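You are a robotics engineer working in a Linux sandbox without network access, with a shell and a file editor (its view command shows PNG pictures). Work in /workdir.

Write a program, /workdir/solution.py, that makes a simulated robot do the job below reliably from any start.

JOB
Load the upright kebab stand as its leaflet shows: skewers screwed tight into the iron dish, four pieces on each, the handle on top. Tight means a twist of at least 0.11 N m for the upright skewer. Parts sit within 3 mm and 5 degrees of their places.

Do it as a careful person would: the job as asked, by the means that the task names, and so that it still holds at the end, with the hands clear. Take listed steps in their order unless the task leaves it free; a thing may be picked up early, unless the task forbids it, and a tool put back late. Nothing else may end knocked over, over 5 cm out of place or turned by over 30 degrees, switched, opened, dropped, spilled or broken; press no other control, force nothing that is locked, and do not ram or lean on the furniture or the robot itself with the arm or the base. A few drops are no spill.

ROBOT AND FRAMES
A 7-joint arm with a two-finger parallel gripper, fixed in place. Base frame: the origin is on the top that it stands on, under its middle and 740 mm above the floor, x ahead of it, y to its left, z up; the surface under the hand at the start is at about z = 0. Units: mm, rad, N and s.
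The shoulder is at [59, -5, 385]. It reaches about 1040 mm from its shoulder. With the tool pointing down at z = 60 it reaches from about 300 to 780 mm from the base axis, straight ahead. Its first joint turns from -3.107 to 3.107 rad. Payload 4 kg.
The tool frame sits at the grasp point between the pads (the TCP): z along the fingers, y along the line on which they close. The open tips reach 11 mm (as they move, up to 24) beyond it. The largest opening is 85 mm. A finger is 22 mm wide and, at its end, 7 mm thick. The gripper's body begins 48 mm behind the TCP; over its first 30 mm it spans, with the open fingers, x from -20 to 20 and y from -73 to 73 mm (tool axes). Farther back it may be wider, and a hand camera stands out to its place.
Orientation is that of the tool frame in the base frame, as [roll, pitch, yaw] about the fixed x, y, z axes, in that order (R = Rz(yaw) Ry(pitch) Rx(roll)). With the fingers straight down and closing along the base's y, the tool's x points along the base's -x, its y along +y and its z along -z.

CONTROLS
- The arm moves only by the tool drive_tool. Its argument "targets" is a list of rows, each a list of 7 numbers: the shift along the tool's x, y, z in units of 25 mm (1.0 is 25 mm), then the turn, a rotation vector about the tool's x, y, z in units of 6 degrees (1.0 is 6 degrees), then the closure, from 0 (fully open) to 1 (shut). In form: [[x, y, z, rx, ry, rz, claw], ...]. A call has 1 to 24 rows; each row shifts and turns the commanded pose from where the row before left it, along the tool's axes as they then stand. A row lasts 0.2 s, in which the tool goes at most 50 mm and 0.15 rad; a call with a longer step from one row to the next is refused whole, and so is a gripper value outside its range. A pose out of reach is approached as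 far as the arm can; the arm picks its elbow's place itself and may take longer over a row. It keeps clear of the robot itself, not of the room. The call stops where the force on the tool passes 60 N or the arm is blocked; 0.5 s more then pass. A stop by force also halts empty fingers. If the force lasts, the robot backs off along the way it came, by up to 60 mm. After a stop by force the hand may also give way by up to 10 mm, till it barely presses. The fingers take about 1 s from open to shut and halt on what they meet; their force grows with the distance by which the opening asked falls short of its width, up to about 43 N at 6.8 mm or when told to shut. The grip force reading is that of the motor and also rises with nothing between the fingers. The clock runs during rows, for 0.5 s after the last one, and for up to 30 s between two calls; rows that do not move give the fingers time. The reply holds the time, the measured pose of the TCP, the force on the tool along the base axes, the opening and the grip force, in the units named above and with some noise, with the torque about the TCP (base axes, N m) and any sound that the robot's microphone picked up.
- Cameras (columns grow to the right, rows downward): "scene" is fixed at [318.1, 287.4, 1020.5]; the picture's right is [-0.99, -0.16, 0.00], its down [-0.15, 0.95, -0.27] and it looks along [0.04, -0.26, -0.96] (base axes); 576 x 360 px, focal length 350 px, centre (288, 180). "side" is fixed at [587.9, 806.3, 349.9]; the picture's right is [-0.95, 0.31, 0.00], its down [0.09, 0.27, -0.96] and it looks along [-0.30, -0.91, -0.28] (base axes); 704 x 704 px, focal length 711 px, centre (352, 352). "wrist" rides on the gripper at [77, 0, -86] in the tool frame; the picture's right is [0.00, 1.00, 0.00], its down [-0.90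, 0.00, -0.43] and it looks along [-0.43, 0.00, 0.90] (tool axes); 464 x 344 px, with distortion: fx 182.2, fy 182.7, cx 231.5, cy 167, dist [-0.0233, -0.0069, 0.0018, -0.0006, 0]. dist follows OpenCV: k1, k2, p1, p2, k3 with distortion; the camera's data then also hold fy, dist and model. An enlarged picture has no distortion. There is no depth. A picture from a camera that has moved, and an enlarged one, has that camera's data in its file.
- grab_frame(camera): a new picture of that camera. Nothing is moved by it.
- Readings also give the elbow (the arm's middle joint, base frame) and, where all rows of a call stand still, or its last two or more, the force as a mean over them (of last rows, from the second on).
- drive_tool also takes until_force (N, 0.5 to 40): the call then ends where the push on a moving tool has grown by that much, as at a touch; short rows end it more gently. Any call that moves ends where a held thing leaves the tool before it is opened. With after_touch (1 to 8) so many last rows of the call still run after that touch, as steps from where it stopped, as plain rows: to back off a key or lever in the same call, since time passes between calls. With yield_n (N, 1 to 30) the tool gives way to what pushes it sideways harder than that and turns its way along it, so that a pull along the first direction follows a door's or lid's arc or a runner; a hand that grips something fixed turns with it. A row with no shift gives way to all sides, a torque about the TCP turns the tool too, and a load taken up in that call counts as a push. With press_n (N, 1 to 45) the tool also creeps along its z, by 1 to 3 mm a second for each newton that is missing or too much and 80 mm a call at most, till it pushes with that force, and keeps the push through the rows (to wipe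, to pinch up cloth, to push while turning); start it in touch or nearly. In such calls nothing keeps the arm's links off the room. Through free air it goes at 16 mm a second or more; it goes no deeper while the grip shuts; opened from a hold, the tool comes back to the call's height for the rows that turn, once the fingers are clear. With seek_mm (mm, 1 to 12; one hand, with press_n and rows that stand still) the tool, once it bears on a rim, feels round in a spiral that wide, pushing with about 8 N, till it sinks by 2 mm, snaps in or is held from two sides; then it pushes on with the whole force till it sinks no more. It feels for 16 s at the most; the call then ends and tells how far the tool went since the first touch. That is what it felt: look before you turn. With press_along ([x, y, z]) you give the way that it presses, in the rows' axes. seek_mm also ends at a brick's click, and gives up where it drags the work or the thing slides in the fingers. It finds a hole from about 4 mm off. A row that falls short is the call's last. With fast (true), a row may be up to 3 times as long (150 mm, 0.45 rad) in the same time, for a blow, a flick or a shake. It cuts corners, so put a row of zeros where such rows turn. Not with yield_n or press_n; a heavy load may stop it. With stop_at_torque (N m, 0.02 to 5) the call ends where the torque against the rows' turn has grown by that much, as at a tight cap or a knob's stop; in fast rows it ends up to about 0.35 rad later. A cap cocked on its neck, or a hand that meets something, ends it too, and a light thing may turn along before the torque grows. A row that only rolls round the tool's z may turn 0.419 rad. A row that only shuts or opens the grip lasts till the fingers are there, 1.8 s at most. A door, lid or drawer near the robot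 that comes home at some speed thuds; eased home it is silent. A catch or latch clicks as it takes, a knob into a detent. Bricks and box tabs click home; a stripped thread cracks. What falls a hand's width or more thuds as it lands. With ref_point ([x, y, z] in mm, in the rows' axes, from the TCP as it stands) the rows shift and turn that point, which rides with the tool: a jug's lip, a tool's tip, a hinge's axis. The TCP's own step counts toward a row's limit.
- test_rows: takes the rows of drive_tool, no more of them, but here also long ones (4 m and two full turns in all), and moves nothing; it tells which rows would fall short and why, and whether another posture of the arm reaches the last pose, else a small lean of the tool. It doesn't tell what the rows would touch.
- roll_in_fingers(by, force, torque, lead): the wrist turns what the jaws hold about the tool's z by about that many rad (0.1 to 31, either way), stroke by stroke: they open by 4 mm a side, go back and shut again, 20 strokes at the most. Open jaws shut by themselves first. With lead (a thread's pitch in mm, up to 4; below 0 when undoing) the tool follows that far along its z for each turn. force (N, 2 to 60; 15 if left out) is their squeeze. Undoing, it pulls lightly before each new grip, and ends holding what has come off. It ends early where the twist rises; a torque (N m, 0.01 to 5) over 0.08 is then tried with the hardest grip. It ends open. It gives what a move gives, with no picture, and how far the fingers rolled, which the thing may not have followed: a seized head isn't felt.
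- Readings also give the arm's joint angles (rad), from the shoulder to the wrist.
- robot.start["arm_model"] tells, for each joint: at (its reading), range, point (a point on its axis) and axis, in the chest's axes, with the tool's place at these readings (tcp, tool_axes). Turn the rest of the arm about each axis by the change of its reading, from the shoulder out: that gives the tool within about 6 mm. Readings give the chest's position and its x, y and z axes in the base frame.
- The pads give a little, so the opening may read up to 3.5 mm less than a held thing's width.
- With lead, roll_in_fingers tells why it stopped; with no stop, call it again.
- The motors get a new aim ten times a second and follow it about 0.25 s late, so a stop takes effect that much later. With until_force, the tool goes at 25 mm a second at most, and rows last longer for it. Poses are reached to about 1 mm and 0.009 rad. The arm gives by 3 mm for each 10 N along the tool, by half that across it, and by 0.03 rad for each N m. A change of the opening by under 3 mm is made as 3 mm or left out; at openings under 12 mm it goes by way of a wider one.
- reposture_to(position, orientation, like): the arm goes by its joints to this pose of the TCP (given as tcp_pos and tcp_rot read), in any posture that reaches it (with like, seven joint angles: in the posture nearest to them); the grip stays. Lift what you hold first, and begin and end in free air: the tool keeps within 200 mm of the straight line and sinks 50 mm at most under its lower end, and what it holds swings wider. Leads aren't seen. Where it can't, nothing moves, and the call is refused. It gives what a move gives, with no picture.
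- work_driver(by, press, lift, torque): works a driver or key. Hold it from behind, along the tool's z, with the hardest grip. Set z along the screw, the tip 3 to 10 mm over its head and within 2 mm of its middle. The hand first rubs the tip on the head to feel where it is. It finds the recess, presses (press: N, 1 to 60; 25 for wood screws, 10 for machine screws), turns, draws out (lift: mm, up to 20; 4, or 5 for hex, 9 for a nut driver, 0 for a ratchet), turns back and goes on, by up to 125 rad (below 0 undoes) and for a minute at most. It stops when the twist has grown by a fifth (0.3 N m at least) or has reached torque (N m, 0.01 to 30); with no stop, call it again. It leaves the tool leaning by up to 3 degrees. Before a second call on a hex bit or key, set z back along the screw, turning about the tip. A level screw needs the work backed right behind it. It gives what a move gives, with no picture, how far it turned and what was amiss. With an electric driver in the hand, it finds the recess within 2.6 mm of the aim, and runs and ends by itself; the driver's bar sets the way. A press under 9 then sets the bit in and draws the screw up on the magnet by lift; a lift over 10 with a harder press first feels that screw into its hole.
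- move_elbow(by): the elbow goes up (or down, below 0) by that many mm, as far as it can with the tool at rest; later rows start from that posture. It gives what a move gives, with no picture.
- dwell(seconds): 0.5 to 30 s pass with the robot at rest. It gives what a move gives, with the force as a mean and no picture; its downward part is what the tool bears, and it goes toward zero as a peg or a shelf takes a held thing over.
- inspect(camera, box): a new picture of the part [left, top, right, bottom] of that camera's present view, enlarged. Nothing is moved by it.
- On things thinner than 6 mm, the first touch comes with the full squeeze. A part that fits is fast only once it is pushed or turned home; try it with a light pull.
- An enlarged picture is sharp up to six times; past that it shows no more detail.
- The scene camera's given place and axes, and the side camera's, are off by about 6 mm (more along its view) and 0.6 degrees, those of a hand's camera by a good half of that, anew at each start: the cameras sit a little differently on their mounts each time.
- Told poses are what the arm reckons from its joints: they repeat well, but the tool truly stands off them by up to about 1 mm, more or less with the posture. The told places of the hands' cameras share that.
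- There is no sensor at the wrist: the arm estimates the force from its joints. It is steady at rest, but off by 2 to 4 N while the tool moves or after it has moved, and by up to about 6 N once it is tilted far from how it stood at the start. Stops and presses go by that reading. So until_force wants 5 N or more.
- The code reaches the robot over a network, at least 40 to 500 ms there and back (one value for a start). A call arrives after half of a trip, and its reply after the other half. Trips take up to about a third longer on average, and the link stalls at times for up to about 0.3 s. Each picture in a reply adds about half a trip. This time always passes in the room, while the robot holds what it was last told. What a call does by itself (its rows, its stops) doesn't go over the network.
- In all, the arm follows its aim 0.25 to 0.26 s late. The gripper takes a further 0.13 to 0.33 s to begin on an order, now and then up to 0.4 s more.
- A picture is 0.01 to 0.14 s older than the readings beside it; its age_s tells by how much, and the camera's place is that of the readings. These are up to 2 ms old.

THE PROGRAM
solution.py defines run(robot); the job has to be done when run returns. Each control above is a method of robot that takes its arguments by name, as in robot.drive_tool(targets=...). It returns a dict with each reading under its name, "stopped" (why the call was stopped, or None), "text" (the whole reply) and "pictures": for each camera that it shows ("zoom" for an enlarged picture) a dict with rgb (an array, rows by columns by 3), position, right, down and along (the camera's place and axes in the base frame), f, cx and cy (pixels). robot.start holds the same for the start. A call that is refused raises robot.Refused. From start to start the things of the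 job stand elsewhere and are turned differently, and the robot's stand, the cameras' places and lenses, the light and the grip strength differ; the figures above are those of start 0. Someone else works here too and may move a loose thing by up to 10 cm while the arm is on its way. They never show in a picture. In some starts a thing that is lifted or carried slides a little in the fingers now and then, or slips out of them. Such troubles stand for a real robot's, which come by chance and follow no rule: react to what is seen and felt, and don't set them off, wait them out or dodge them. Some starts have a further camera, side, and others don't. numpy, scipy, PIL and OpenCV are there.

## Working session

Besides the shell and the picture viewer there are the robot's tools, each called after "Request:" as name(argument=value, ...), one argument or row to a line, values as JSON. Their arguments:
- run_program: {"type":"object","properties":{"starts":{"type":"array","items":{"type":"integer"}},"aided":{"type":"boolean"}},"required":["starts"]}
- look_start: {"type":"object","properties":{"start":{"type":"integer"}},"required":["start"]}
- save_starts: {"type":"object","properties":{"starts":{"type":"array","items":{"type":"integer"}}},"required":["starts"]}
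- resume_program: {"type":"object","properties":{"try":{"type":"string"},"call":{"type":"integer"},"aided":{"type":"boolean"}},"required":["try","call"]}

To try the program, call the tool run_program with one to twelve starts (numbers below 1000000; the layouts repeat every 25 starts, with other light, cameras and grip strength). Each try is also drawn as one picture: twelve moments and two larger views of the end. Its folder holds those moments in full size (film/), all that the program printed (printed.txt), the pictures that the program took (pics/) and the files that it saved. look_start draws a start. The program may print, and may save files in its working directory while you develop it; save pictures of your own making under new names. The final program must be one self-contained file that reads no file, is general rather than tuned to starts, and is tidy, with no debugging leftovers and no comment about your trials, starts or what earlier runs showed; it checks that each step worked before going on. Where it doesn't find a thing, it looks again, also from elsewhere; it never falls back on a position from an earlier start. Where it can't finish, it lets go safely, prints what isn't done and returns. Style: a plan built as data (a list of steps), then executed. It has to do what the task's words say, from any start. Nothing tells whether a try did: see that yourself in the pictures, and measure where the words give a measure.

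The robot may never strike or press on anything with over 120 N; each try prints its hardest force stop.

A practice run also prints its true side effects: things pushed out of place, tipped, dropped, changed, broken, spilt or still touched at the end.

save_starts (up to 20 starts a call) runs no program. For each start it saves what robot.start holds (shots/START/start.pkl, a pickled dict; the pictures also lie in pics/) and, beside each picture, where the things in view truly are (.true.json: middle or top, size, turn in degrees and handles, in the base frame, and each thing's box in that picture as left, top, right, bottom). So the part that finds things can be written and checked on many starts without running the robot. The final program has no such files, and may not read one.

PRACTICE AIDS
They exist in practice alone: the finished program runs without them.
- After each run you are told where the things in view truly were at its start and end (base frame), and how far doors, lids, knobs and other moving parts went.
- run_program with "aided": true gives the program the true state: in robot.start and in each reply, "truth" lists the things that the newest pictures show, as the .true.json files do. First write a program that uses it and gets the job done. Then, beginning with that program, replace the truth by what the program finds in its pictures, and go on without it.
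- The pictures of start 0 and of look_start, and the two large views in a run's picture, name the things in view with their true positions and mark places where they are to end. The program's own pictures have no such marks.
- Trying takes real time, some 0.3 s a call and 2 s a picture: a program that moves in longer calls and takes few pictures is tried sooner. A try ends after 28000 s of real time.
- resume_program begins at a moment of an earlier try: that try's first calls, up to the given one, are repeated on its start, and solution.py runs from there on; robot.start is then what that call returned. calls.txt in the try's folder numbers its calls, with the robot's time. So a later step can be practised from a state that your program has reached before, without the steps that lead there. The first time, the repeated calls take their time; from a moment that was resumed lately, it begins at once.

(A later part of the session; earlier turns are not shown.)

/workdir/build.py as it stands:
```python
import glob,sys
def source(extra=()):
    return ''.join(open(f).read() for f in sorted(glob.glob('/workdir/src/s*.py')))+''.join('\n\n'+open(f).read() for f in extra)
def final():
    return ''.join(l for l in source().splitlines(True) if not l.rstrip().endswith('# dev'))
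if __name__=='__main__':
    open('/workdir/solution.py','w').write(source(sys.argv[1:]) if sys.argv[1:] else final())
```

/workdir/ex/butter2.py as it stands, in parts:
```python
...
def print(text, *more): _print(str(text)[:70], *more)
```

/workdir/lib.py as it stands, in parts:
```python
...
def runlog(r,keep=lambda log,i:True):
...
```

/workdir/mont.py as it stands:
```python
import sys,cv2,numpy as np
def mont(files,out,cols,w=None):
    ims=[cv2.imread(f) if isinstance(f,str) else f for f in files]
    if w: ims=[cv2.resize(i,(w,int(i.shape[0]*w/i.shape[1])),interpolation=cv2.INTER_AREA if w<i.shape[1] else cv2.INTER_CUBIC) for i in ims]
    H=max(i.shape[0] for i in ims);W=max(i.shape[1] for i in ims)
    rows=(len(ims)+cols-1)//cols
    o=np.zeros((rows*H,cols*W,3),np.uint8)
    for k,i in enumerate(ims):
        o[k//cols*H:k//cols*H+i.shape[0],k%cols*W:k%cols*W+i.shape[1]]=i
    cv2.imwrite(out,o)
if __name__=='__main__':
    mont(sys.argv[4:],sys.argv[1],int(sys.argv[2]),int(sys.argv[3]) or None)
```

```bash
cd /workdir; d=runs/030_start802; n=$(grep -n "STEP thread the onion piece on skewer 2" $d/log.txt | head -1 | cut -d: -f1); tail -n +$n $d/log.txt | cut -c1-170 | head -75
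```

```text
140 STEP thread the onion piece on skewer 2 890.20
141 piece onion [853, 1147, 1118] 0.05 [409.76 -17.96  15.11] 41.98
142 choose onion (27, -36, 48.0) 
143 take onion 34.90 5.90 [ 0.4  -0.09 -0.66]
144 TROUBLE no clear way for the hand 
145 stand 0.92 [0.6  0.62 0.16] 0.12
146 STEP thread the onion piece on skewer 2 953.10
147 piece onion [1095, 1116, 1111] 0.06 [381.58 176.8   21.15] 1.50
148 choose onion (7, 0, 48.0) 
149 take onion 34.90 6.20 [-0.27 -0.72  0.22]
150 stand 0.79 [-0.18 -0.34 -0.12] -0.08
151 slip onion [-0.25  0.    0.  ] 0.90 
152 thread [0. 0. 0.] 110.29 [0.3 0.5 0. ] 34.90
153 release 16.49
154 height onion 1090.38 0.87
155 STEP thread the onion piece on skewer 3 1000.90
156 piece onion [1072, 1076, 1080] 0.05 [ 350.31 -153.47    8.9 ] 1.50
157 choose onion (8, 0, 48.0) 
158 take onion 34.90 7.20 [ 0.15 -0.14 -0.13]
159 DROP onion [ -6.6    9.82 183.34]
160 truth [[9.0, -45.0, 16.0], [-23.0, -40.0, 71.0], [-24.0, 42.0, 71.0]]
161 TROUBLE x 
162 stand 0.91 [0.15 0.01 0.1 ] 0.02
163 STEP thread the onion piece on skewer 3 1053.00
164 height onion 0.00 0.00
165 height onion 0.00 0.00
166 height onion 74.74 19.10
167 piece onion [1207, 1062, 1220] 0.38 [548.13 -88.94  15.98] 2.12
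168 choose onion (49, -36, 48.0) 
169 take onion 34.90 7.80 [ 0.04 -0.09  0.01]
170 EXTRA {} ['heard: thud']
171 stand 0.89 [-0.35 -0.22 -0.03] -0.05
172 slip onion [1.82 0.75 1.32] 0.54 
173 TROUBLE the onion piece has shifted in the fingers 
174 stand 0.91 [-0.04  0.63 -0.08] 0.14
175 STEP thread the onion piece on skewer 3 1152.80
176 height onion 0.00 0.00
177 height onion 0.00 0.00
178 height onion 0.00 0.00
179 piece onion [1100, 1109, 1102] 0.07 [381.72 175.95  20.79] 1.50
180 choose onion (8, 0, 48.0) 
181 take onion 34.90 7.80 [ 0.29  0.28 -0.74]
182 stand 0.79 [ 0.38 -0.36  0.06] -0.03
183 slip onion [ 0.   -0.25  0.  ] 0.94 
184 thread [0. 0. 0.] 110.69 [ 0.5  0.1 -1. ] 34.30
185 release 16.59
186 height onion 1089.66 0.50
187 STEP thread the green piece on skewer 1 1217.40
188 piece green [1147, 1109, 1120] 0.30 [388.22  85.59  25.4 ] 2.12
189 choose green (6, 0, 43.0) 
190 take green 29.60 8.10 [ 0.63 -0.93  0.76]
191 DROP green [  6.64  -5.53 187.89]
192 EXTRA {} ['heard: thud']
193 truth [[6.0, -6.0, 21.0]]
194 TROUBLE x 
195 stand 0.92 [-0.5   0.18 -0.23] 0.05
196 STEP thread the green piece on skewer 1 1259.30
197 height green 0.00 0.00
198 height green 299.99 14.41
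199 height green 346.99 16.32
200 piece green [1104, 1038, 1066] 0.30 [509.06 -93.54  20.69] 1.50
201 choose green None 
202 choose green None 
203 choose green None 
204 dragging 136.58 25.00 [ 6.03 -6.28 20.82]
205 felt stopped in row 12: the force on the tool changed by as much  3.53
206 felt stopped in row 4: the force on the tool changed by as much a 3.66
207 dragged 47 -2.89 [ 2.31 -0.22  3.3 ]
208 dragged 46 -3.39 [0.98 0.48 6.63]
209 dragged 40 -3.59 [ 1.04 -0.19  6.1 ]
210 dragged 35 -3.69 [-0.24 -0.23  7.92]
211 dragged 31 -3.69 [ 0.56 -0.82  8.55]
212 dragged 28 -3.59 [1.04 1.13 5.67]
213 dragged 24 -3.29 [ 0.03 -1.63  4.91]
214 dragged 19 -3.29 [ 1.82 -1.06  3.86]
```

```bash
cd /workdir; d=runs/030_start802; sed -n 216,262p $d/log.txt | grep -v dragged | cut -c1-170; sed -n 128,141p $d/log.txt | cut -c1-150; python - <<'E'
from lib import *
L=runlog('030_start802', lambda log,i: 144<=i<=187 or i>225)
log=L['log']
ims=[]
for i in (150,154,162,171,174,182,186,195):
    e=log[i]
    if e['views']:
        im=e['views'][0].raw.get('rgb') if 'rgb' in e['views'][0].raw else None
        ims.append((i,e))
print([k for k in log[150].keys()], [a for a in vars(log[150]['views'][0])])
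E
```

```text
220 truth [[30.0, -47.0, 21.0]]
221 piece green [1068, 1076, 1072] 0.30 [547.72 -66.84  21.24] 3.35
222 choose green (95, -36, 43.0) 
223 take green 29.60 8.40 [-0.02 -0.44 -0.74]
224 stand 0.91 [-0.23 -0.29  0.49] -0.37
225 slip green [3.02 1.25 2.22] 0.58 
226 TROUBLE the green piece has shifted in the fingers 
227 stand 0.92 [ 0.49  0.32 -0.31] 0.37
228 STEP thread the green piece on skewer 1 1428.80
229 height green 0.00 0.00
230 height green 0.00 0.00
231 height green 0.00 0.00
232 piece green [1103, 1109, 1135] 0.31 [424.37  49.12  24.86] 2.12
233 choose green (8, 0, 43.0) 
234 take green 29.60 7.50 [ 0.63 -0.28 -0.08]
235 stand 0.84 [ 0.09 -0.48 -0.13] -0.03
236 slip green [0.   0.25 0.  ] 0.91 
237 thread [0. 0. 0.] 105.34 [ 0.5  0.3 -0.7] 29.60
238 release 1.54
239 height green 899.19 6.44
240 height green 899.20 6.38
241 height green 894.46 6.30
242 height green 879.17 6.40
243 TROUBLE the green piece is not in its place 
244 stand 0.91 [0.01 0.55 0.17] 0.01
245 STEP thread the green piece on skewer 1 1510.70
246 height green 881.46 6.00
247 height green 893.05 6.84
248 height green 891.64 7.02
249 piece green [1056, 1095, 999] 0.22 [223.55 166.85  13.92] 1.50
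250 choose green (15, 6, 43.0) 
251 take green 29.60 7.60 [-0.78 -0.32 -0.42]
252 stand 0.82 [-0.13 -0.49 -0.18] -0.12
253 slip green [0. 0. 0.] 0.91 
254 thread [0. 0. 0.] 106.91 [ 1.7 -0.8 -0.4] 29.60
255 felt stopped in row 7: the force on the tool changed by as much a 6.31
256 felt stopped in row 2: the force on the tool changed by as much a 2.94
257 release 3.61
258 height green 1434.21 0.21
259 STEP square the green piece on skewer 1 1570.20
260 choose green (16, -6, 43.0) 
261 stand 0.92 [-0.14  0.07  0.16] 0.27
127 STEP square the orange piece on skewer 3 819.80
128 choose orange (26, -24, 43.99999999999999) 
129 stand 0.89 [-0.16  0.16  0.04] 0.23
130 square orange 30.80 7.60 [1.14 0.9  0.95]
131 STEP thread the onion piece on skewer 1 838.70
132 piece onion [1100, 1097, 1116] 0.06 [279.51  97.05  21.15] 3.35
133 choose onion (14, 6, 48.0) 
134 take onion 34.90 7.30 [ 0.18 -0.37 -0.88]
135 stand 0.74 [-0.35 -0.51  0.06] -0.16
136 slip onion [-0.25  0.25  0.03] 0.94 
137 thread [0. 0. 0.] 111.22 [ 1.3  0.5 -0.5] 34.90
138 release 13.82
139 height onion 1082.79 0.68
140 STEP thread the onion piece on skewer 2 890.20
['tag', 'values', 'views'] ['rgb', 'smooth', 'tones', 'blinds', 'told', 'focal', 'centre', 'mount', 'pose', 'hand', 'w', 'raw']
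```

```bash
cd /workdir; python build.py; python lint.py; wc -l solution.py; grep -n "note(\|# dev\|truth\|open(" solution.py; awk 'length>120' solution.py | wc -l; sed -n 1,16p solution.py
```

```text
unused def run
unused local edges _eye
2498 solution.py
0
"""Loads the upright kebab stand as its leaflet shows.

The scene camera gives a rough map of the counter. The hand camera measures
each part just before it is gripped and again before it is fitted.
"""

import collections
import copy
import functools
import itertools

import cv2
import numpy as np
from scipy import ndimage, optimize
from scipy.spatial.transform import Rotation
```

Request:
run_program(
  starts=[1103,1105,1107,1109,1114,1115,1117,1118,1119,1120,1122,1123],
)

```text
start 1103: the program ran to its end; ended at 1573 s after 858 calls; force stops 0; side effects: none; picture: runs/031_start1103/film.png
truly, at the start (base frame, mm): iron drip dish middle [325.0, 232.0, 14.0], turned -87.0 degrees; orange tikka cube middle [141.0, 477.0, 14.0], turned -116.0 degrees; orange tikka cube middle [490.0, 570.0, 14.0], turned 77.0 degrees; orange tikka cube middle [112.0, 560.0, 14.0], turned 77.0 degrees; onion chunk middle [156.0, 340.0, 9.0], turned -111.0 degrees; onion chunk middle [279.0, 598.0, 14.0], turned -2.0 degrees; onion chunk middle [281.0, 472.0, 21.0], turned -174.0 degrees; green tikka cube middle [176.0, 570.0, 26.0], turned 41.0 degrees; green tikka cube middle [337.0, 522.0, 26.0], turned 116.0 degrees; green tikka cube middle [356.0, 600.0, 16.0], turned -84.0 degrees; paneer cube middle [212.0, 407.0, 22.0], turned -41.0 degrees; paneer cube middle [418.0, 607.0, 10.0], turned 128.0 degrees; paneer cube middle [293.0, 381.0, 22.0], turned -29.0 degrees; three-armed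 handle middle [346.0, -85.0, 16.0], turned 24.0 degrees; upright skewer middle [222.0, 32.0, 80.0], turned -77.0 degrees; upright skewer middle [290.0, 48.0, 80.0], turned -77.0 degrees
truly, at the end (base frame, mm): iron drip dish middle [323.0, 230.0, 14.0], turned -92.0 degrees; orange tikka cube middle [299.0, 190.0, 48.0], turned 57.0 degrees; orange tikka cube middle [301.0, 271.0, 48.0], turned 127.0 degrees; orange tikka cube middle [371.0, 228.0, 48.0], turned 0.0 degrees; onion chunk middle [370.0, 228.0, 71.0], turned -119.0 degrees; onion chunk middle [302.0, 271.0, 71.0], turned 123.0 degrees; onion chunk middle [299.0, 190.0, 71.0], turned 63.0 degrees; green tikka cube middle [302.0, 272.0, 94.0], turned 118.0 degrees; green tikka cube middle [299.0, 190.0, 94.0], turned 57.0 degrees; green tikka cube middle [371.0, 228.0, 94.0], turned -92.0 degrees; paneer cube middle [301.0, 271.0, 117.0], turned 29.0 degrees; paneer cube middle [370.0, 227.0, 117.0], turned 88.0 degrees; paneer cube middle [298.0, 190.0, 117.0], turned -122.0 degrees; three-armed handle middle [318.0, 240.0, 148.0], turned 28.0 degrees; upright skewer middle [370.0, 228.0, 84.0], turned -80.0 degrees; upright skewer middle [301.0, 271.0, 84.0], turned 42.0 degrees
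The kebab stand is loaded.

start 1105: the program ran to its end; ended at 1678 s after 901 calls; force stops 0; side effects: none; picture: runs/031_start1105/film.png
truly, at the start (base frame, mm): iron drip dish middle [220.0, -212.0, 14.0], turned -172.0 degrees; orange tikka cube middle [471.0, -245.0, 26.0], turned -173.0 degrees; orange tikka cube middle [393.0, -68.0, 14.0], turned -107.0 degrees; orange tikka cube middle [339.0, -362.0, 14.0], turned 30.0 degrees; onion chunk middle [358.0, -200.0, 15.0], turned -117.0 degrees; onion chunk middle [472.0, -100.0, 15.0], turned 51.0 degrees; onion chunk middle [534.0, -70.0, 9.0], turned -73.0 degrees; green tikka cube middle [356.0, -137.0, 17.0], turned 178.0 degrees; green tikka cube middle [302.0, -55.0, 14.0], turned 122.0 degrees; green tikka cube middle [530.0, -408.0, 14.0], turned -152.0 degrees; paneer cube middle [373.0, -267.0, 22.0], turned 63.0 degrees; paneer cube middle [604.0, -140.0, 10.0], turned -79.0 degrees; paneer cube middle [245.0, -392.0, 10.0], turned 67.0 degrees; three-armed handle middle [-69.0, -298.0, 16.0], turned -77.0 degrees; upright skewer middle [65.0, -175.0, 80.0], turned -180.0 degrees; upright skewer middle [65.0, -245.0, 80.0], turned -180.0 degrees
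truly, at the end (base frame, mm): iron drip dish middle [219.0, -209.0, 14.0], turned -176.0 degrees; orange tikka cube middle [177.0, -189.0, 48.0], turned 153.0 degrees; orange tikka cube middle [222.0, -256.0, 48.0], turned 93.0 degrees; orange tikka cube middle [259.0, -184.0, 48.0], turned 32.0 degrees; onion chunk middle [177.0, -188.0, 71.0], turned -134.0 degrees; onion chunk middle [258.0, -183.0, 71.0], turned 98.0 degrees; onion chunk middle [223.0, -256.0, 71.0], turned -163.0 degrees; green tikka cube middle [177.0, -188.0, 94.0], turned 152.0 degrees; green tikka cube middle [222.0, -256.0, 94.0], turned 2.0 degrees; green tikka cube middle [259.0, -183.0, 94.0], turned -147.0 degrees; paneer cube middle [177.0, -189.0, 117.0], turned 64.0 degrees; paneer cube middle [259.0, -183.0, 117.0], turned -56.0 degrees; paneer cube middle [222.0, -256.0, 117.0], turned 4.0 degrees; three-armed handle middle [229.0, -203.0, 148.0], turned -56.0 degrees; upright skewer middle [222.0, -256.0, 84.0], turned 173.0 degrees; upright skewer middle [258.0, -183.0, 84.0], turned -147.0 degrees
The kebab stand is loaded.

start 1107: the program ran to its end; ended at 1506 s after 798 calls; force stops 0; side effects: none; picture: runs/031_start1107/film.png
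truly, at the start (base frame, mm): iron drip dish middle [277.0, -258.0, 14.0], turned 168.0 degrees; orange tikka cube middle [612.0, -107.0, 14.0], turned 41.0 degrees; orange tikka cube middle [541.0, -209.0, 26.0], turned -173.0 degrees; orange tikka cube middle [555.0, -427.0, 26.0], turned 153.0 degrees; onion chunk middle [326.0, -111.0, 9.0], turned 166.0 degrees; onion chunk middle [323.0, -410.0, 9.0], turned 144.0 degrees; onion chunk middle [651.0, -250.0, 9.0], turned -12.0 degrees; green tikka cube middle [668.0, -407.0, 16.0], turned 89.0 degrees; green tikka cube middle [476.0, -134.0, 14.0], turned 83.0 degrees; green tikka cube middle [186.0, -452.0, 14.0], turned 163.0 degrees; paneer cube middle [658.0, -325.0, 10.0], turned -62.0 degrees; paneer cube middle [415.0, -114.0, 10.0], turned 135.0 degrees; paneer cube middle [655.0, -166.0, 10.0], turned -82.0 degrees; three-armed handle middle [5.0, -202.0, 16.0], turned 92.0 degrees; upright skewer middle [115.0, -225.0, 80.0], turned -180.0 degrees; upright skewer middle [115.0, -295.0, 80.0], turned -180.0 degrees
truly, at the end (base frame, mm): iron drip dish middle [277.0, -259.0, 14.0], turned 161.0 degrees; orange tikka cube middle [261.0, -304.0, 48.0], turned -20.0 degrees; orange tikka cube middle [246.0, -224.0, 48.0], turned 41.0 degrees; orange tikka cube middle [323.0, -250.0, 48.0], turned 101.0 degrees; onion chunk middle [262.0, -303.0, 71.0], turned 68.0 degrees; onion chunk middle [323.0, -250.0, 71.0], turned 143.0 degrees; onion chunk middle [246.0, -224.0, 71.0], turned -154.0 degrees; green tikka cube middle [245.0, -224.0, 94.0], turned 132.0 degrees; green tikka cube middle [323.0, -250.0, 94.0], turned 10.0 degrees; green tikka cube middle [262.0, -304.0, 94.0], turned -19.0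 degrees; paneer cube middle [246.0, -224.0, 117.0], turned 131.0 degrees; paneer cube middle [262.0, -304.0, 117.0], turned 70.0 degrees; paneer cube middle [323.0, -250.0, 117.0], turned -79.0 degrees; three-armed handle middle [269.0, -250.0, 148.0], turned 41.0 degrees; upright skewer middle [262.0, -304.0, 84.0], turned 70.0 degrees; upright skewer middle [323.0, -250.0, 84.0], turned -163.0 degrees
The kebab stand is loaded.

start 1109: the program ran to its end; ended at 1902 s after 998 calls; force stops 0; side effects: none; picture: runs/031_start1109/film.png
truly, at the start (base frame, mm): iron drip dish middle [271.0, -242.0, 14.0], turned 180.0 degrees; orange tikka cube middle [542.0, -151.0, 26.0], turned -56.0 degrees; orange tikka cube middle [571.0, -73.0, 14.0], turned -102.0 degrees; orange tikka cube middle [393.0, -291.0, 16.0], turned -89.0 degrees; onion chunk middle [644.0, -94.0, 9.0], turned 159.0 degrees; onion chunk middle [445.0, -401.0, 9.0], turned 95.0 degrees; onion chunk middle [517.0, -295.0, 21.0], turned -16.0 degrees; green tikka cube middle [577.0, -211.0, 26.0], turned -96.0 degrees; green tikka cube middle [349.0, -94.0, 14.0], turned -90.0 degrees; green tikka cube middle [672.0, -303.0, 16.0], turned 98.0 degrees; paneer cube middle [656.0, -182.0, 10.0], turned 35.0 degrees; paneer cube middle [515.0, -425.0, 10.0], turned -141.0 degrees; paneer cube middle [382.0, -378.0, 10.0], turned 11.0 degrees; three-armed handle middle [-72.0, -309.0, 16.0], turned -56.0 degrees; upright skewer middle [85.0, -165.0, 80.0], turned -169.0 degrees; upright skewer middle [98.0, -234.0, 80.0], turned -169.0 degrees
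truly, at the end (base frame, mm): iron drip dish middle [268.0, -243.0, 14.0], turned 173.0 degrees; orange tikka cube middle [312.0, -225.0, 48.0], turned -68.0 degrees; orange tikka cube middle [262.0, -290.0, 48.0], turned 81.0 degrees; orange tikka cube middle [231.0, -215.0, 48.0], turned 142.0 degrees; onion chunk middle [312.0, -226.0, 71.0], turned -166.0 degrees; onion chunk middle [262.0, -289.0, 71.0], turned -12.0 degrees; onion chunk middle [231.0, -215.0, 71.0], turned -145.0 degrees; green tikka cube middle [231.0, -215.0, 94.0], turned -40.0 degrees; green tikka cube middle [262.0, -290.0, 94.0], turned 171.0 degrees; green tikka cube middle [312.0, -225.0, 94.0], turned 22.0 degrees; paneer cube middle [230.0, -215.0, 117.0], turned -128.0 degrees; paneer cube middle [311.0, -225.0, 117.0], turned -158.0 degrees; paneer cube middle [262.0, -290.0, 117.0], turned -98.0 degrees; three-armed handle middle [279.0, -238.0, 148.0], turned -67.0 degrees; upright skewer middle [262.0, -290.0, 84.0], turned 150.0 degrees; upright skewer middle [311.0, -225.0, 84.0], turned -150.0 degrees
thread the orange piece on skewer 3: the part has slipped out of the fingers
thread the green piece on skewer 3: the part has slipped out of the fingers
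The kebab stand is loaded.

start 1114: the program ran to its end; ended at 1445 s after 821 calls; force stops 0; side effects: none; picture: runs/031_start1114/film.png
truly, at the start (base frame, mm): iron drip dish middle [225.0, -281.0, 14.0], turned 165.0 degrees; orange tikka cube middle [640.0, -426.0, 14.0], turned 142.0 degrees; orange tikka cube middle [511.0, -341.0, 26.0], turned 138.0 degrees; orange tikka cube middle [409.0, -449.0, 17.0], turned -113.0 degrees; onion chunk middle [607.0, -262.0, 9.0], turned 129.0 degrees; onion chunk middle [328.0, -131.0, 9.0], turned -57.0 degrees; onion chunk middle [370.0, -266.0, 21.0], turned -13.0 degrees; green tikka cube middle [435.0, -104.0, 14.0], turned 176.0 degrees; green tikka cube middle [430.0, -263.0, 26.0], turned -42.0 degrees; green tikka cube middle [541.0, -479.0, 14.0], turned 103.0 degrees; paneer cube middle [355.0, -207.0, 14.0], turned -175.0 degrees; paneer cube middle [600.0, -140.0, 10.0], turned 38.0 degrees; paneer cube middle [508.0, -119.0, 10.0], turned 115.0 degrees; three-armed handle middle [-123.0, -390.0, 16.0], turned 26.0 degrees; upright skewer middle [23.0, -199.0, 80.0], turned 174.0 degrees; upright skewer middle [16.0, -269.0, 80.0], turned 174.0 degrees
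truly, at the end (base frame, mm): iron drip dish middle [227.0, -281.0, 14.0], turned 162.0 degrees; orange tikka cube middle [212.0, -326.0, 48.0], turned -18.0 degrees; orange tikka cube middle [196.0, -246.0, 48.0], turned -139.0 degrees; orange tikka cube middle [273.0, -271.0, 48.0], turned -167.0 degrees; onion chunk middle [195.0, -246.0, 71.0], turned -12.0 degrees; onion chunk middle [272.0, -271.0, 71.0], turned -44.0 degrees; onion chunk middle [212.0, -326.0, 71.0], turned -114.0 degrees; green tikka cube middle [272.0, -272.0, 94.0], turned -168.0 degrees; green tikka cube middle [195.0, -246.0, 94.0], turned 41.0 degrees; green tikka cube middle [212.0, -325.0, 94.0], turned -19.0 degrees; paneer cube middle [196.0, -246.0, 117.0], turned -48.0 degrees; paneer cube middle [212.0, -325.0, 117.0], turned -108.0 degrees; paneer cube middle [273.0, -271.0, 117.0], turned 98.0 degrees; three-armed handle middle [238.0, -278.0, 148.0], turned -78.0 degrees; upright skewer middle [212.0, -325.0, 84.0], turned 143.0 degrees; upright skewer middle [273.0, -271.0, 84.0], turned -171.0 degrees
The kebab stand is loaded.

start 1115: the program ran to its end; ended at 1620 s after 922 calls; force stops 0; side effects: none; picture: runs/031_start1115/film.png
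truly, at the start (base frame, mm): iron drip dish middle [304.0, -88.0, 14.0], turned -135.0 degrees; orange tikka cube middle [356.0, 177.0, 14.0], turned -15.0 degrees; orange tikka cube middle [370.0, 28.0, 16.0], turned 142.0 degrees; orange tikka cube middle [720.0, 47.0, 14.0], turned 15.0 degrees; onion chunk middle [595.0, 189.0, 9.0], turned -144.0 degrees; onion chunk middle [595.0, 35.0, 21.0], turned 127.0 degrees; onion chunk middle [464.0, -122.0, 9.0], turned 54.0 degrees; green tikka cube middle [550.0, 248.0, 16.0], turned 125.0 degrees; green tikka cube middle [278.0, 74.0, 14.0], turned -122.0 degrees; green tikka cube middle [653.0, -19.0, 14.0], turned -134.0 degrees; paneer cube middle [561.0, -64.0, 14.0], turned 132.0 degrees; paneer cube middle [468.0, 274.0, 10.0], turned -85.0 degrees; paneer cube middle [375.0, -201.0, 10.0], turned 118.0 degrees; three-armed handle middle [100.0, -366.0, 16.0], turned -74.0 degrees; upright skewer middle [107.0, -191.0, 80.0], turned -114.0 degrees; upright skewer middle [171.0, -220.0, 80.0], turned -114.0 degrees
truly, at the end (base frame, mm): iron drip dish middle [303.0, -91.0, 14.0], turned -144.0 degrees; orange tikka cube middle [322.0, -48.0, 48.0], turned -25.0 degrees; orange tikka cube middle [256.0, -96.0, 48.0], turned 5.0 degrees; orange tikka cube middle [331.0, -128.0, 48.0], turned -54.0 degrees; onion chunk middle [332.0, -129.0, 71.0], turned 167.0 degrees; onion chunk middle [256.0, -96.0, 71.0], turned 120.0 degrees; onion chunk middle [322.0, -48.0, 71.0], turned 116.0 degrees; green tikka cube middle [257.0, -96.0, 94.0], turned -173.0 degrees; green tikka cube middle [331.0, -128.0, 94.0], turned 126.0 degrees; green tikka cube middle [322.0, -48.0, 94.0], turned -114.0 degrees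; paneer cube middle [256.0, -96.0, 117.0], turned 96.0 degrees; paneer cube middle [322.0, -48.0, 117.0], turned 66.0 degrees; paneer cube middle [331.0, -128.0, 117.0], turned 36.0 degrees; three-armed handle middle [308.0, -80.0, 148.0], turned -23.0 degrees; upright skewer middle [331.0, -129.0, 84.0], turned -107.0 degrees; upright skewer middle [322.0, -48.0, 84.0], turned -48.0 degrees
The kebab stand is loaded.

start 1117: the program ran to its end; ended at 1374 s after 812 calls; force stops 0; side effects: none; picture: runs/031_start1117/film.png
truly, at the start (base frame, mm): iron drip dish middle [181.0, -280.0, 14.0], turned 173.0 degrees; orange tikka cube middle [456.0, -183.0, 26.0], turned -69.0 degrees; orange tikka cube middle [371.0, -187.0, 26.0], turned 145.0 degrees; orange tikka cube middle [499.0, -112.0, 14.0], turned 93.0 degrees; onion chunk middle [305.0, -138.0, 9.0], turned -153.0 degrees; onion chunk middle [394.0, -113.0, 9.0], turned 160.0 degrees; onion chunk middle [541.0, -451.0, 9.0], turned 3.0 degrees; green tikka cube middle [562.0, -189.0, 14.0], turned 84.0 degrees; green tikka cube middle [215.0, -415.0, 14.0], turned 59.0 degrees; green tikka cube middle [299.0, -423.0, 14.0], turned -12.0 degrees; paneer cube middle [552.0, -356.0, 13.0], turned -125.0 degrees; paneer cube middle [369.0, -423.0, 22.0], turned 36.0 degrees; paneer cube middle [551.0, -265.0, 10.0], turned -73.0 degrees; three-armed handle middle [-76.0, -492.0, 16.0], turned 79.0 degrees; upright skewer middle [18.0, -177.0, 80.0], turned 174.0 degrees; upright skewer middle [10.0, -247.0, 80.0], turned 174.0 degrees
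truly, at the end (base frame, mm): iron drip dish middle [179.0, -277.0, 14.0], turned 168.0 degrees; orange tikka cube middle [144.0, -247.0, 48.0], turned 48.0 degrees; orange tikka cube middle [224.0, -263.0, 48.0], turned 108.0 degrees; orange tikka cube middle [169.0, -323.0, 48.0], turned -12.0 degrees; onion chunk middle [170.0, -323.0, 71.0], turned 102.0 degrees; onion chunk middle [144.0, -246.0, 71.0], turned 24.0 degrees; onion chunk middle [224.0, -263.0, 71.0], turned 12.0 degrees; green tikka cube middle [144.0, -246.0, 94.0], turned 138.0 degrees; green tikka cube middle [170.0, -323.0, 94.0], turned -101.0 degrees; green tikka cube middle [224.0, -262.0, 94.0], turned -71.0 degrees; paneer cube middle [170.0, -324.0, 117.0], turned 79.0 degrees; paneer cube middle [224.0, -262.0, 117.0], turned 19.0 degrees; paneer cube middle [145.0, -246.0, 117.0], turned 139.0 degrees; three-armed handle middle [171.0, -270.0, 148.0], turned 48.0 degrees; upright skewer middle [170.0, -323.0, 84.0], turned 155.0 degrees; upright skewer middle [224.0, -263.0, 84.0], turned -166.0 degrees
The kebab stand is loaded.

start 1118: the program ran to its end; ended at 1520 s after 839 calls; force stops 0; side effects: none; picture: runs/031_start1118/film.png
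truly, at the start (base frame, mm): iron drip dish middle [397.0, 19.0, 14.0], turned -132.0 degrees; orange tikka cube middle [478.0, 168.0, 26.0], turned -74.0 degrees; orange tikka cube middle [757.0, 164.0, 17.0], turned -173.0 degrees; orange tikka cube middle [465.0, -109.0, 14.0], turned 178.0 degrees; onion chunk middle [530.0, 91.0, 21.0], turned 23.0 degrees; onion chunk middle [613.0, 139.0, 21.0], turned -81.0 degrees; onion chunk middle [383.0, 247.0, 9.0], turned -37.0 degrees; green tikka cube middle [524.0, 361.0, 14.0], turned -34.0 degrees; green tikka cube middle [725.0, 90.0, 14.0], turned -179.0 degrees; green tikka cube middle [606.0, 6.0, 26.0], turned -29.0 degrees; paneer cube middle [557.0, 233.0, 22.0], turned -96.0 degrees; paneer cube middle [591.0, 346.0, 10.0], turned -25.0 degrees; paneer cube middle [495.0, 301.0, 10.0], turned 175.0 degrees; three-armed handle middle [71.0, -199.0, 16.0], turned 35.0 degrees; upright skewer middle [233.0, -102.0, 80.0], turned -155.0 degrees; upright skewer middle [262.0, -165.0, 80.0], turned -155.0 degrees
truly, at the end (base frame, mm): iron drip dish middle [397.0, 18.0, 14.0], turned -140.0 degrees; orange tikka cube middle [351.0, 11.0, 48.0], turned -169.0 degrees; orange tikka cube middle [413.0, 62.0, 48.0], turned -109.0 degrees; orange tikka cube middle [427.0, -18.0, 48.0], turned -141.0 degrees; onion chunk middle [414.0, 62.0, 71.0], turned 82.0 degrees; onion chunk middle [351.0, 11.0, 71.0], turned -154.0 degrees; onion chunk middle [427.0, -18.0, 71.0], turned -95.0 degrees; green tikka cube middle [413.0, 63.0, 94.0], turned -21.0 degrees; green tikka cube middle [351.0, 11.0, 94.0], turned 9.0 degrees; green tikka cube middle [427.0, -18.0, 94.0], turned -50.0 degrees; paneer cube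 middle [351.0, 11.0, 117.0], turned 10.0 degrees; paneer cube middle [427.0, -18.0, 117.0], turned -140.0 degrees; paneer cube middle [414.0, 62.0, 117.0], turned -110.0 degrees; three-armed handle middle [385.0, 16.0, 148.0], turned 99.0 degrees; upright skewer middle [427.0, -18.0, 84.0], turned 155.0 degrees; upright skewer middle [414.0, 62.0, 84.0], turned -85.0 degrees
The kebab stand is loaded.

start 1119: the program ran to its end; ended at 1428 s after 871 calls; force stops 0; side effects: none; picture: runs/031_start1119/film.png
truly, at the start (base frame, mm): iron drip dish middle [285.0, -167.0, 14.0], turned 178.0 degrees; orange tikka cube middle [438.0, -21.0, 14.0], turned 21.0 degrees; orange tikka cube middle [521.0, -351.0, 14.0], turned 164.0 degrees; orange tikka cube middle [318.0, -311.0, 14.0], turned -116.0 degrees; onion chunk middle [650.0, -377.0, 9.0], turned -149.0 degrees; onion chunk middle [439.0, -206.0, 21.0], turned -167.0 degrees; onion chunk middle [350.0, -11.0, 9.0], turned 9.0 degrees; green tikka cube middle [605.0, -243.0, 26.0], turned 97.0 degrees; green tikka cube middle [554.0, -275.0, 26.0], turned 63.0 degrees; green tikka cube middle [655.0, -155.0, 14.0], turned -30.0 degrees; paneer cube middle [403.0, -119.0, 14.0], turned 17.0 degrees; paneer cube middle [517.0, -195.0, 22.0], turned -43.0 degrees; paneer cube middle [440.0, -316.0, 22.0], turned 174.0 degrees; three-armed handle middle [-34.0, -282.0, 16.0], turned 121.0 degrees; upright skewer middle [85.0, -185.0, 80.0], turned -177.0 degrees; upright skewer middle [89.0, -254.0, 80.0], turned -177.0 degrees
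truly, at the end (base frame, mm): iron drip dish middle [293.0, -168.0, 14.0], turned 162.0 degrees; orange tikka cube middle [339.0, -159.0, 48.0], turned 10.0 degrees; orange tikka cube middle [262.0, -133.0, 48.0], turned 42.0 degrees; orange tikka cube middle [278.0, -213.0, 48.0], turned 162.0 degrees; onion chunk middle [338.0, -159.0, 71.0], turned -134.0 degrees; onion chunk middle [262.0, -133.0, 71.0], turned -126.0 degrees; onion chunk middle [278.0, -213.0, 71.0], turned -97.0 degrees; green tikka cube middle [277.0, -213.0, 94.0], turned -19.0 degrees; green tikka cube middle [339.0, -159.0, 94.0], turned 12.0 degrees; green tikka cube middle [261.0, -133.0, 94.0], turned -138.0 degrees; paneer cube middle [338.0, -159.0, 117.0], turned 12.0 degrees; paneer cube middle [261.0, -133.0, 117.0], turned -49.0 degrees; paneer cube middle [277.0, -213.0, 117.0], turned 72.0 degrees; three-armed handle middle [284.0, -159.0, 148.0], turned 42.0 degrees; upright skewer middle [278.0, -213.0, 84.0], turned -169.0 degrees; upright skewer middle [339.0, -159.0, 84.0], turned -166.0 degrees
thread the orange piece on skewer 2: the orange piece has shifted in the fingers
The kebab stand is loaded.

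start 1120: the program ran to its end; ended at 1674 s after 915 calls; force stops 0; side effects: none; picture: runs/031_start1120/film.png
truly, at the start (base frame, mm): iron drip dish middle [293.0, -238.0, 14.0], turned 11.0 degrees; orange tikka cube middle [662.0, -342.0, 16.0], turned -93.0 degrees; orange tikka cube middle [509.0, -293.0, 26.0], turned -137.0 degrees; orange tikka cube middle [584.0, -121.0, 14.0], turned 49.0 degrees; onion chunk middle [563.0, -182.0, 21.0], turned -62.0 degrees; onion chunk middle [614.0, -486.0, 9.0], turned 126.0 degrees; onion chunk middle [507.0, -367.0, 21.0], turned -66.0 degrees; green tikka cube middle [445.0, -452.0, 14.0], turned 123.0 degrees; green tikka cube middle [213.0, -434.0, 14.0], turned -103.0 degrees; green tikka cube middle [470.0, -183.0, 26.0], turned -173.0 degrees; paneer cube middle [510.0, -457.0, 10.0], turned 178.0 degrees; paneer cube middle [364.0, -411.0, 10.0], turned 90.0 degrees; paneer cube middle [656.0, -256.0, 10.0], turned -168.0 degrees; three-armed handle middle [-41.0, -267.0, 16.0], turned 5.0 degrees; upright skewer middle [77.0, -188.0, 80.0], turned -172.0 degrees; upright skewer middle [86.0, -257.0, 80.0], turned -172.0 degrees
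truly, at the end (base frame, mm): iron drip dish middle [293.0, -239.0, 14.0], turned 3.0 degrees; orange tikka cube middle [254.0, -265.0, 48.0], turned -147.0 degrees; orange tikka cube middle [290.0, -192.0, 48.0], turned -86.0 degrees; orange tikka cube middle [335.0, -260.0, 48.0], turned -28.0 degrees; onion chunk middle [254.0, -265.0, 71.0], turned 147.0 degrees; onion chunk middle [335.0, -260.0, 71.0], turned 99.0 degrees; onion chunk middle [291.0, -193.0, 71.0], turned 11.0 degrees; green tikka cube middle [335.0, -261.0, 94.0], turned -28.0 degrees; green tikka cube middle [254.0, -266.0, 94.0], turned 32.0 degrees; green tikka cube middle [291.0, -193.0, 94.0], turned -87.0 degrees; paneer cube middle [254.0, -265.0, 117.0], turned 123.0 degrees; paneer cube middle [335.0, -260.0, 117.0], turned 63.0 degrees; paneer cube middle [291.0, -192.0, 117.0], turned -87.0 degrees; three-armed handle middle [293.0, -228.0, 148.0], turned 3.0 degrees; upright skewer middle [335.0, -261.0, 84.0], turned 161.0 degrees; upright skewer middle [254.0, -265.0, 84.0], turned 142.0 degrees
thread the green piece on skewer 3: the part has slipped out of the fingers
put the handle on: the part has slipped out of the fingers
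The kebab stand is loaded.

start 1122: the program ran to its end; ended at 2896 s after 1067 calls; force stops 0; side effects: none; picture: runs/031_start1122/film.png
truly, at the start (base frame, mm): iron drip dish middle [522.0, 351.0, 14.0], turned 164.0 degrees; orange tikka cube middle [311.0, 420.0, 26.0], turned 144.0 degrees; orange tikka cube middle [323.0, 206.0, 26.0], turned 63.0 degrees; orange tikka cube middle [260.0, 421.0, 26.0], turned -4.0 degrees; onion chunk middle [171.0, 319.0, 21.0], turned 38.0 degrees; onion chunk middle [176.0, 390.0, 21.0], turned -152.0 degrees; onion chunk middle [205.0, 464.0, 9.0], turned -129.0 degrees; green tikka cube middle [134.0, 457.0, 14.0], turned -18.0 degrees; green tikka cube middle [284.0, 104.0, 14.0], turned 43.0 degrees; green tikka cube middle [406.0, 96.0, 14.0], turned -11.0 degrees; paneer cube middle [453.0, 132.0, 10.0], turned -97.0 degrees; paneer cube middle [221.0, 111.0, 10.0], turned -156.0 degrees; paneer cube middle [378.0, 420.0, 22.0], turned -165.0 degrees; three-armed handle middle [860.0, 363.0, 16.0], turned -18.0 degrees; upright skewer middle [726.0, 151.0, 80.0], turned 14.0 degrees; upright skewer middle [708.0, 219.0, 80.0], turned 14.0 degrees
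truly, at the end (base frame, mm): iron drip dish middle [525.0, 352.0, 14.0], turned 157.0 degrees; orange tikka cube middle [506.0, 309.0, 48.0], turned 65.0 degrees; orange tikka cube middle [572.0, 358.0, 48.0], turned 6.0 degrees; orange tikka cube middle [496.0, 390.0, 48.0], turned 125.0 degrees; onion chunk middle [572.0, 357.0, 71.0], turned 42.0 degrees; onion chunk middle [496.0, 390.0, 71.0], turned 70.0 degrees; onion chunk middle [506.0, 308.0, 71.0], turned 111.0 degrees; green tikka cube middle [571.0, 357.0, 94.0], turned -84.0 degrees; green tikka cube middle [284.0, 104.0, 14.0], turned 43.0 degrees; green tikka cube middle [406.0, 96.0, 14.0], turned -11.0 degrees; paneer cube middle [453.0, 132.0, 10.0], turned -97.0 degrees; paneer cube middle [221.0, 111.0, 10.0], turned -156.0 degrees; paneer cube middle [378.0, 420.0, 22.0], turned -165.0 degrees; three-armed handle middle [860.0, 363.0, 16.0], turned -18.0 degrees; upright skewer middle [571.0, 358.0, 84.0], turned 21.0 degrees; upright skewer middle [496.0, 390.0, 84.0], turned 141.0 degrees
thread the green piece on skewer 2: no way to grip the green piece
thread the green piece on skewer 2: no way to grip the green piece
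thread the green piece on skewer 2: no way to grip the green piece
thread the green piece on skewer 2: no way to grip the green piece
thread the green piece on skewer 2: no way to grip the green piece
thread the green piece on skewer 2: no way to grip the green piece
Not done: thread the green piece on skewer 2; square the green piece on skewer 2; thread the green piece on skewer 3; square the green piece on skewer 3; thread the paneer piece on skewer 1; square the paneer piece on skewer 1; thread the paneer piece on skewer 2; square the paneer piece on skewer 2; thread the paneer piece on skewer 3; square the paneer piece on skewer 3; put the handle on; take the hand away

start 1123: the program ran to its end; ended at 1712 s after 849 calls; force stops 0; side effects: none; picture: runs/031_start1123/film.png
truly, at the start (base frame, mm): iron drip dish middle [228.0, -246.0, 14.0], turned 170.0 degrees; orange tikka cube middle [440.0, -190.0, 26.0], turned -152.0 degrees; orange tikka cube middle [561.0, -162.0, 26.0], turned 97.0 degrees; orange tikka cube middle [561.0, -372.0, 26.0], turned -46.0 degrees; onion chunk middle [606.0, -239.0, 9.0], turned -51.0 degrees; onion chunk middle [463.0, -81.0, 9.0], turned 131.0 degrees; onion chunk middle [215.0, -389.0, 9.0], turned 52.0 degrees; green tikka cube middle [330.0, -107.0, 14.0], turned 118.0 degrees; green tikka cube middle [504.0, -186.0, 26.0], turned 115.0 degrees; green tikka cube middle [356.0, -393.0, 16.0], turned 137.0 degrees; paneer cube middle [349.0, -170.0, 14.0], turned -88.0 degrees; paneer cube middle [416.0, -326.0, 22.0], turned 108.0 degrees; paneer cube middle [403.0, -263.0, 22.0], turned -88.0 degrees; three-armed handle middle [-158.0, -404.0, 16.0], turned 67.0 degrees; upright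 skewer middle [14.0, -176.0, 80.0], turned -167.0 degrees; upright skewer middle [30.0, -244.0, 80.0], turned -167.0 degrees
truly, at the end (base frame, mm): iron drip dish middle [228.0, -244.0, 14.0], turned 170.0 degrees; orange tikka cube middle [272.0, -228.0, 48.0], turned -160.0 degrees; orange tikka cube middle [220.0, -290.0, 48.0], turned -11.0 degrees; orange tikka cube middle [192.0, -214.0, 48.0], turned 49.0 degrees; onion chunk middle [272.0, -229.0, 71.0], turned -43.0 degrees; onion chunk middle [192.0, -214.0, 71.0], turned -4.0 degrees; onion chunk middle [220.0, -291.0, 71.0], turned -51.0 degrees; green tikka cube middle [220.0, -291.0, 94.0], turned -11.0 degrees; green tikka cube middle [193.0, -214.0, 94.0], turned -131.0 degrees; green tikka cube middle [273.0, -228.0, 94.0], turned 111.0 degrees; paneer cube middle [192.0, -215.0, 117.0], turned 140.0 degrees; paneer cube middle [220.0, -290.0, 117.0], turned -11.0 degrees; paneer cube middle [273.0, -229.0, 117.0], turned -70.0 degrees; three-armed handle middle [219.0, -237.0, 148.0], turned 50.0 degrees; upright skewer middle [220.0, -291.0, 84.0], turned -169.0 degrees; upright skewer middle [272.0, -229.0, 84.0], turned -146.0 degrees
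The kebab stand is loaded.
```

```bash
cd /workdir; cp solution.py keep_031.py; rm -rf src_031; cp -r src src_031; ls runs/031_start1122 runs/031_start1122/pics | head -20; ls runs/031_start1122/pics | wc -l; tail -5 runs/031_start1122/calls.txt; ls runs | grep -E "start(22|122|222|1122)$"
```

```text
runs/031_start1122:
calls.txt
film
film.png
pics
printed.txt
solution.py

runs/031_start1122/pics:
000_scene.json
000_scene.png
000_side.json
000_side.png
000_wrist.json
000_wrist.png
003_scene.json
003_scene.png
007_zoom.json
007_zoom.png
008_scene.json
536
1063 2885.2 s drive_tool
1064 2889.6 s reposture_to
1065 2890.1 s test_rows
1066 2895.6 s drive_tool
1067 2896.0 s inspect
014_start122
021_start222
031_start1122
```

View /workdir/runs/031_start1122/film.png

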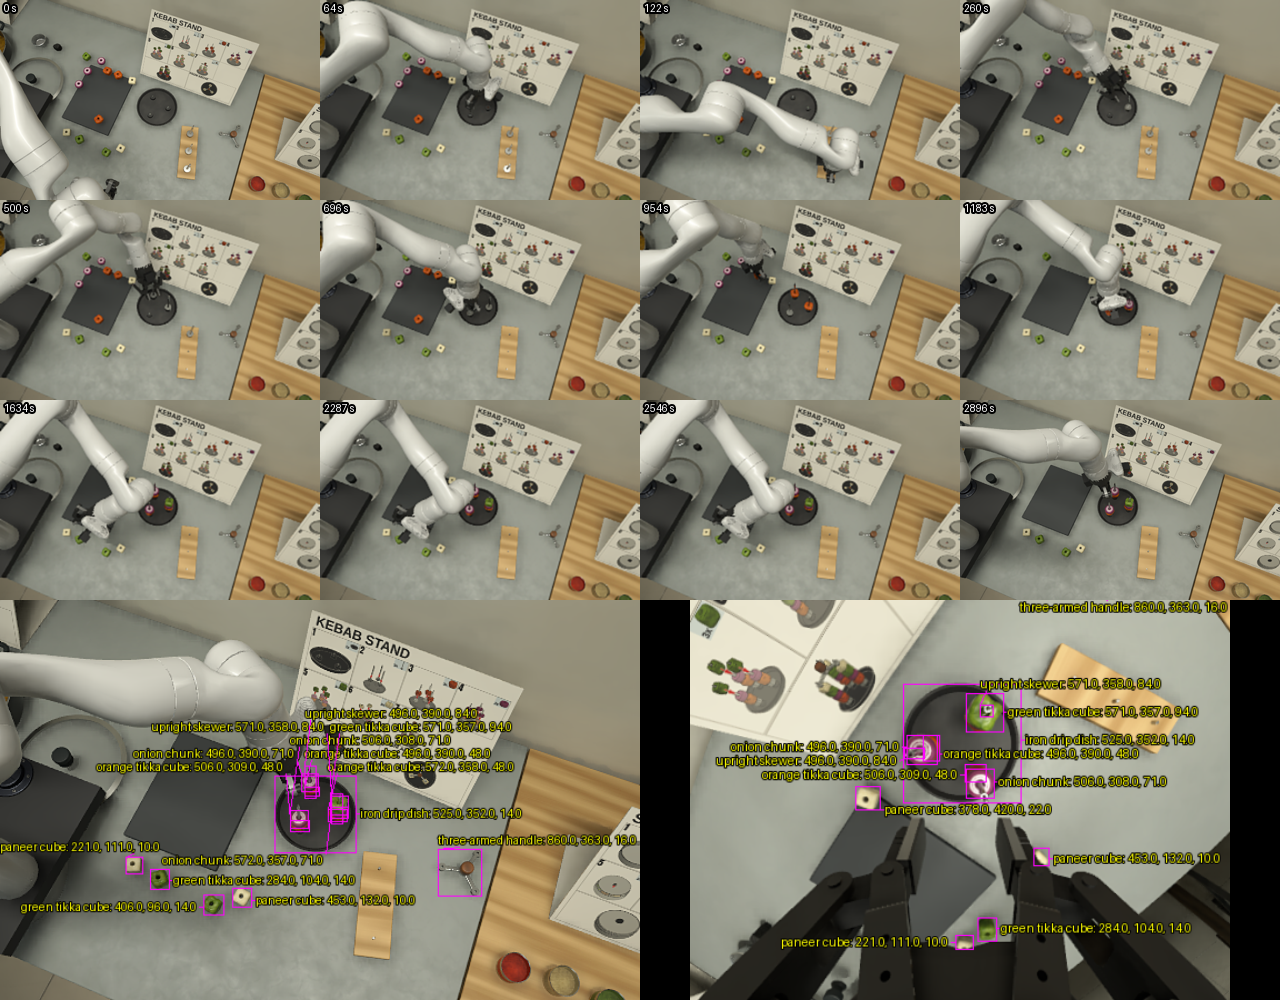

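```bash
cd /workdir; python build.py ex/dev.py; grep -n "def spot_lid" -A22 src/s5_map.py; grep -n "LID_RADIUS" src/*.py | head -3
```

```text
68:def spot_lid(view, slate, dish):
69-    """The glass lid that lies beyond the slate."""
70-    chart = Chart(view, at_height(slate.p + unit(slate.p - dish.p) * 300, 8), 180, 2.0)
71-    found = chart.match(chart.edges([1, 0, 0], 0.02), circle(LID_RADIUS, 120), [0.0], 0.45, signed=False)
72-    return next((pose for _, pose in found if norm(pose.p - slate.p) > 230), None)
73-
74-
75-def leaflet_face(leaflet):
76-    """The frame of the leaning sheet: x along its lower edge, y up the sheet."""
77-    return leaflet @ Pose(R=rot([np.pi / 2 - LEAFLET_LEAN, 0, 0]))
78-
79-
80-def spot_leaflet(view, dish):
81-    """The middle of the leaflet's lower edge, with y pointing to its back."""
82-    chart = Chart(view, at_height(dish.p, 0), 700, 5.0)
83-    half = LEAFLET_WIDTH / 2
84-    edge = polygon([[-half, 25], [-half, 0], [half, 0], [half, 25]], 5, closed=False)
85-    border, outward = polygon([[-half, 110], [-half, 0], [half, 0], [half, 110]], 8, closed=False)
86-    sheet = np.stack(np.meshgrid(np.arange(-180, 180, 6.0), np.arange(10, 120, 6.0)), -1).reshape(-1, 2)
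87-    base, paper = counter_tones(view, dish), np.array([1.0, 0.0, 1.5])
88-    best = (0.75, None)
89-    for _, pose in chart.match(chart.edges(-paper, 0.008), edge, np.arange(0, 360, 1.5) * DEG, 0.5):
90-        face = leaflet_face(pose)
src/s5_map.py:11:LID_RADIUS = 126.0
src/s5_map.py:71:    found = chart.match(chart.edges([1, 0, 0], 0.02), circle(LID_RADIUS, 120), [0.0], 0.45, signed=False)
src/s7_parts.py:133:            solids += [post(self.lid, radius, 0, top) for radius, top in ((LID_RADIUS, 15), (95, 32), (25, 65))]
```

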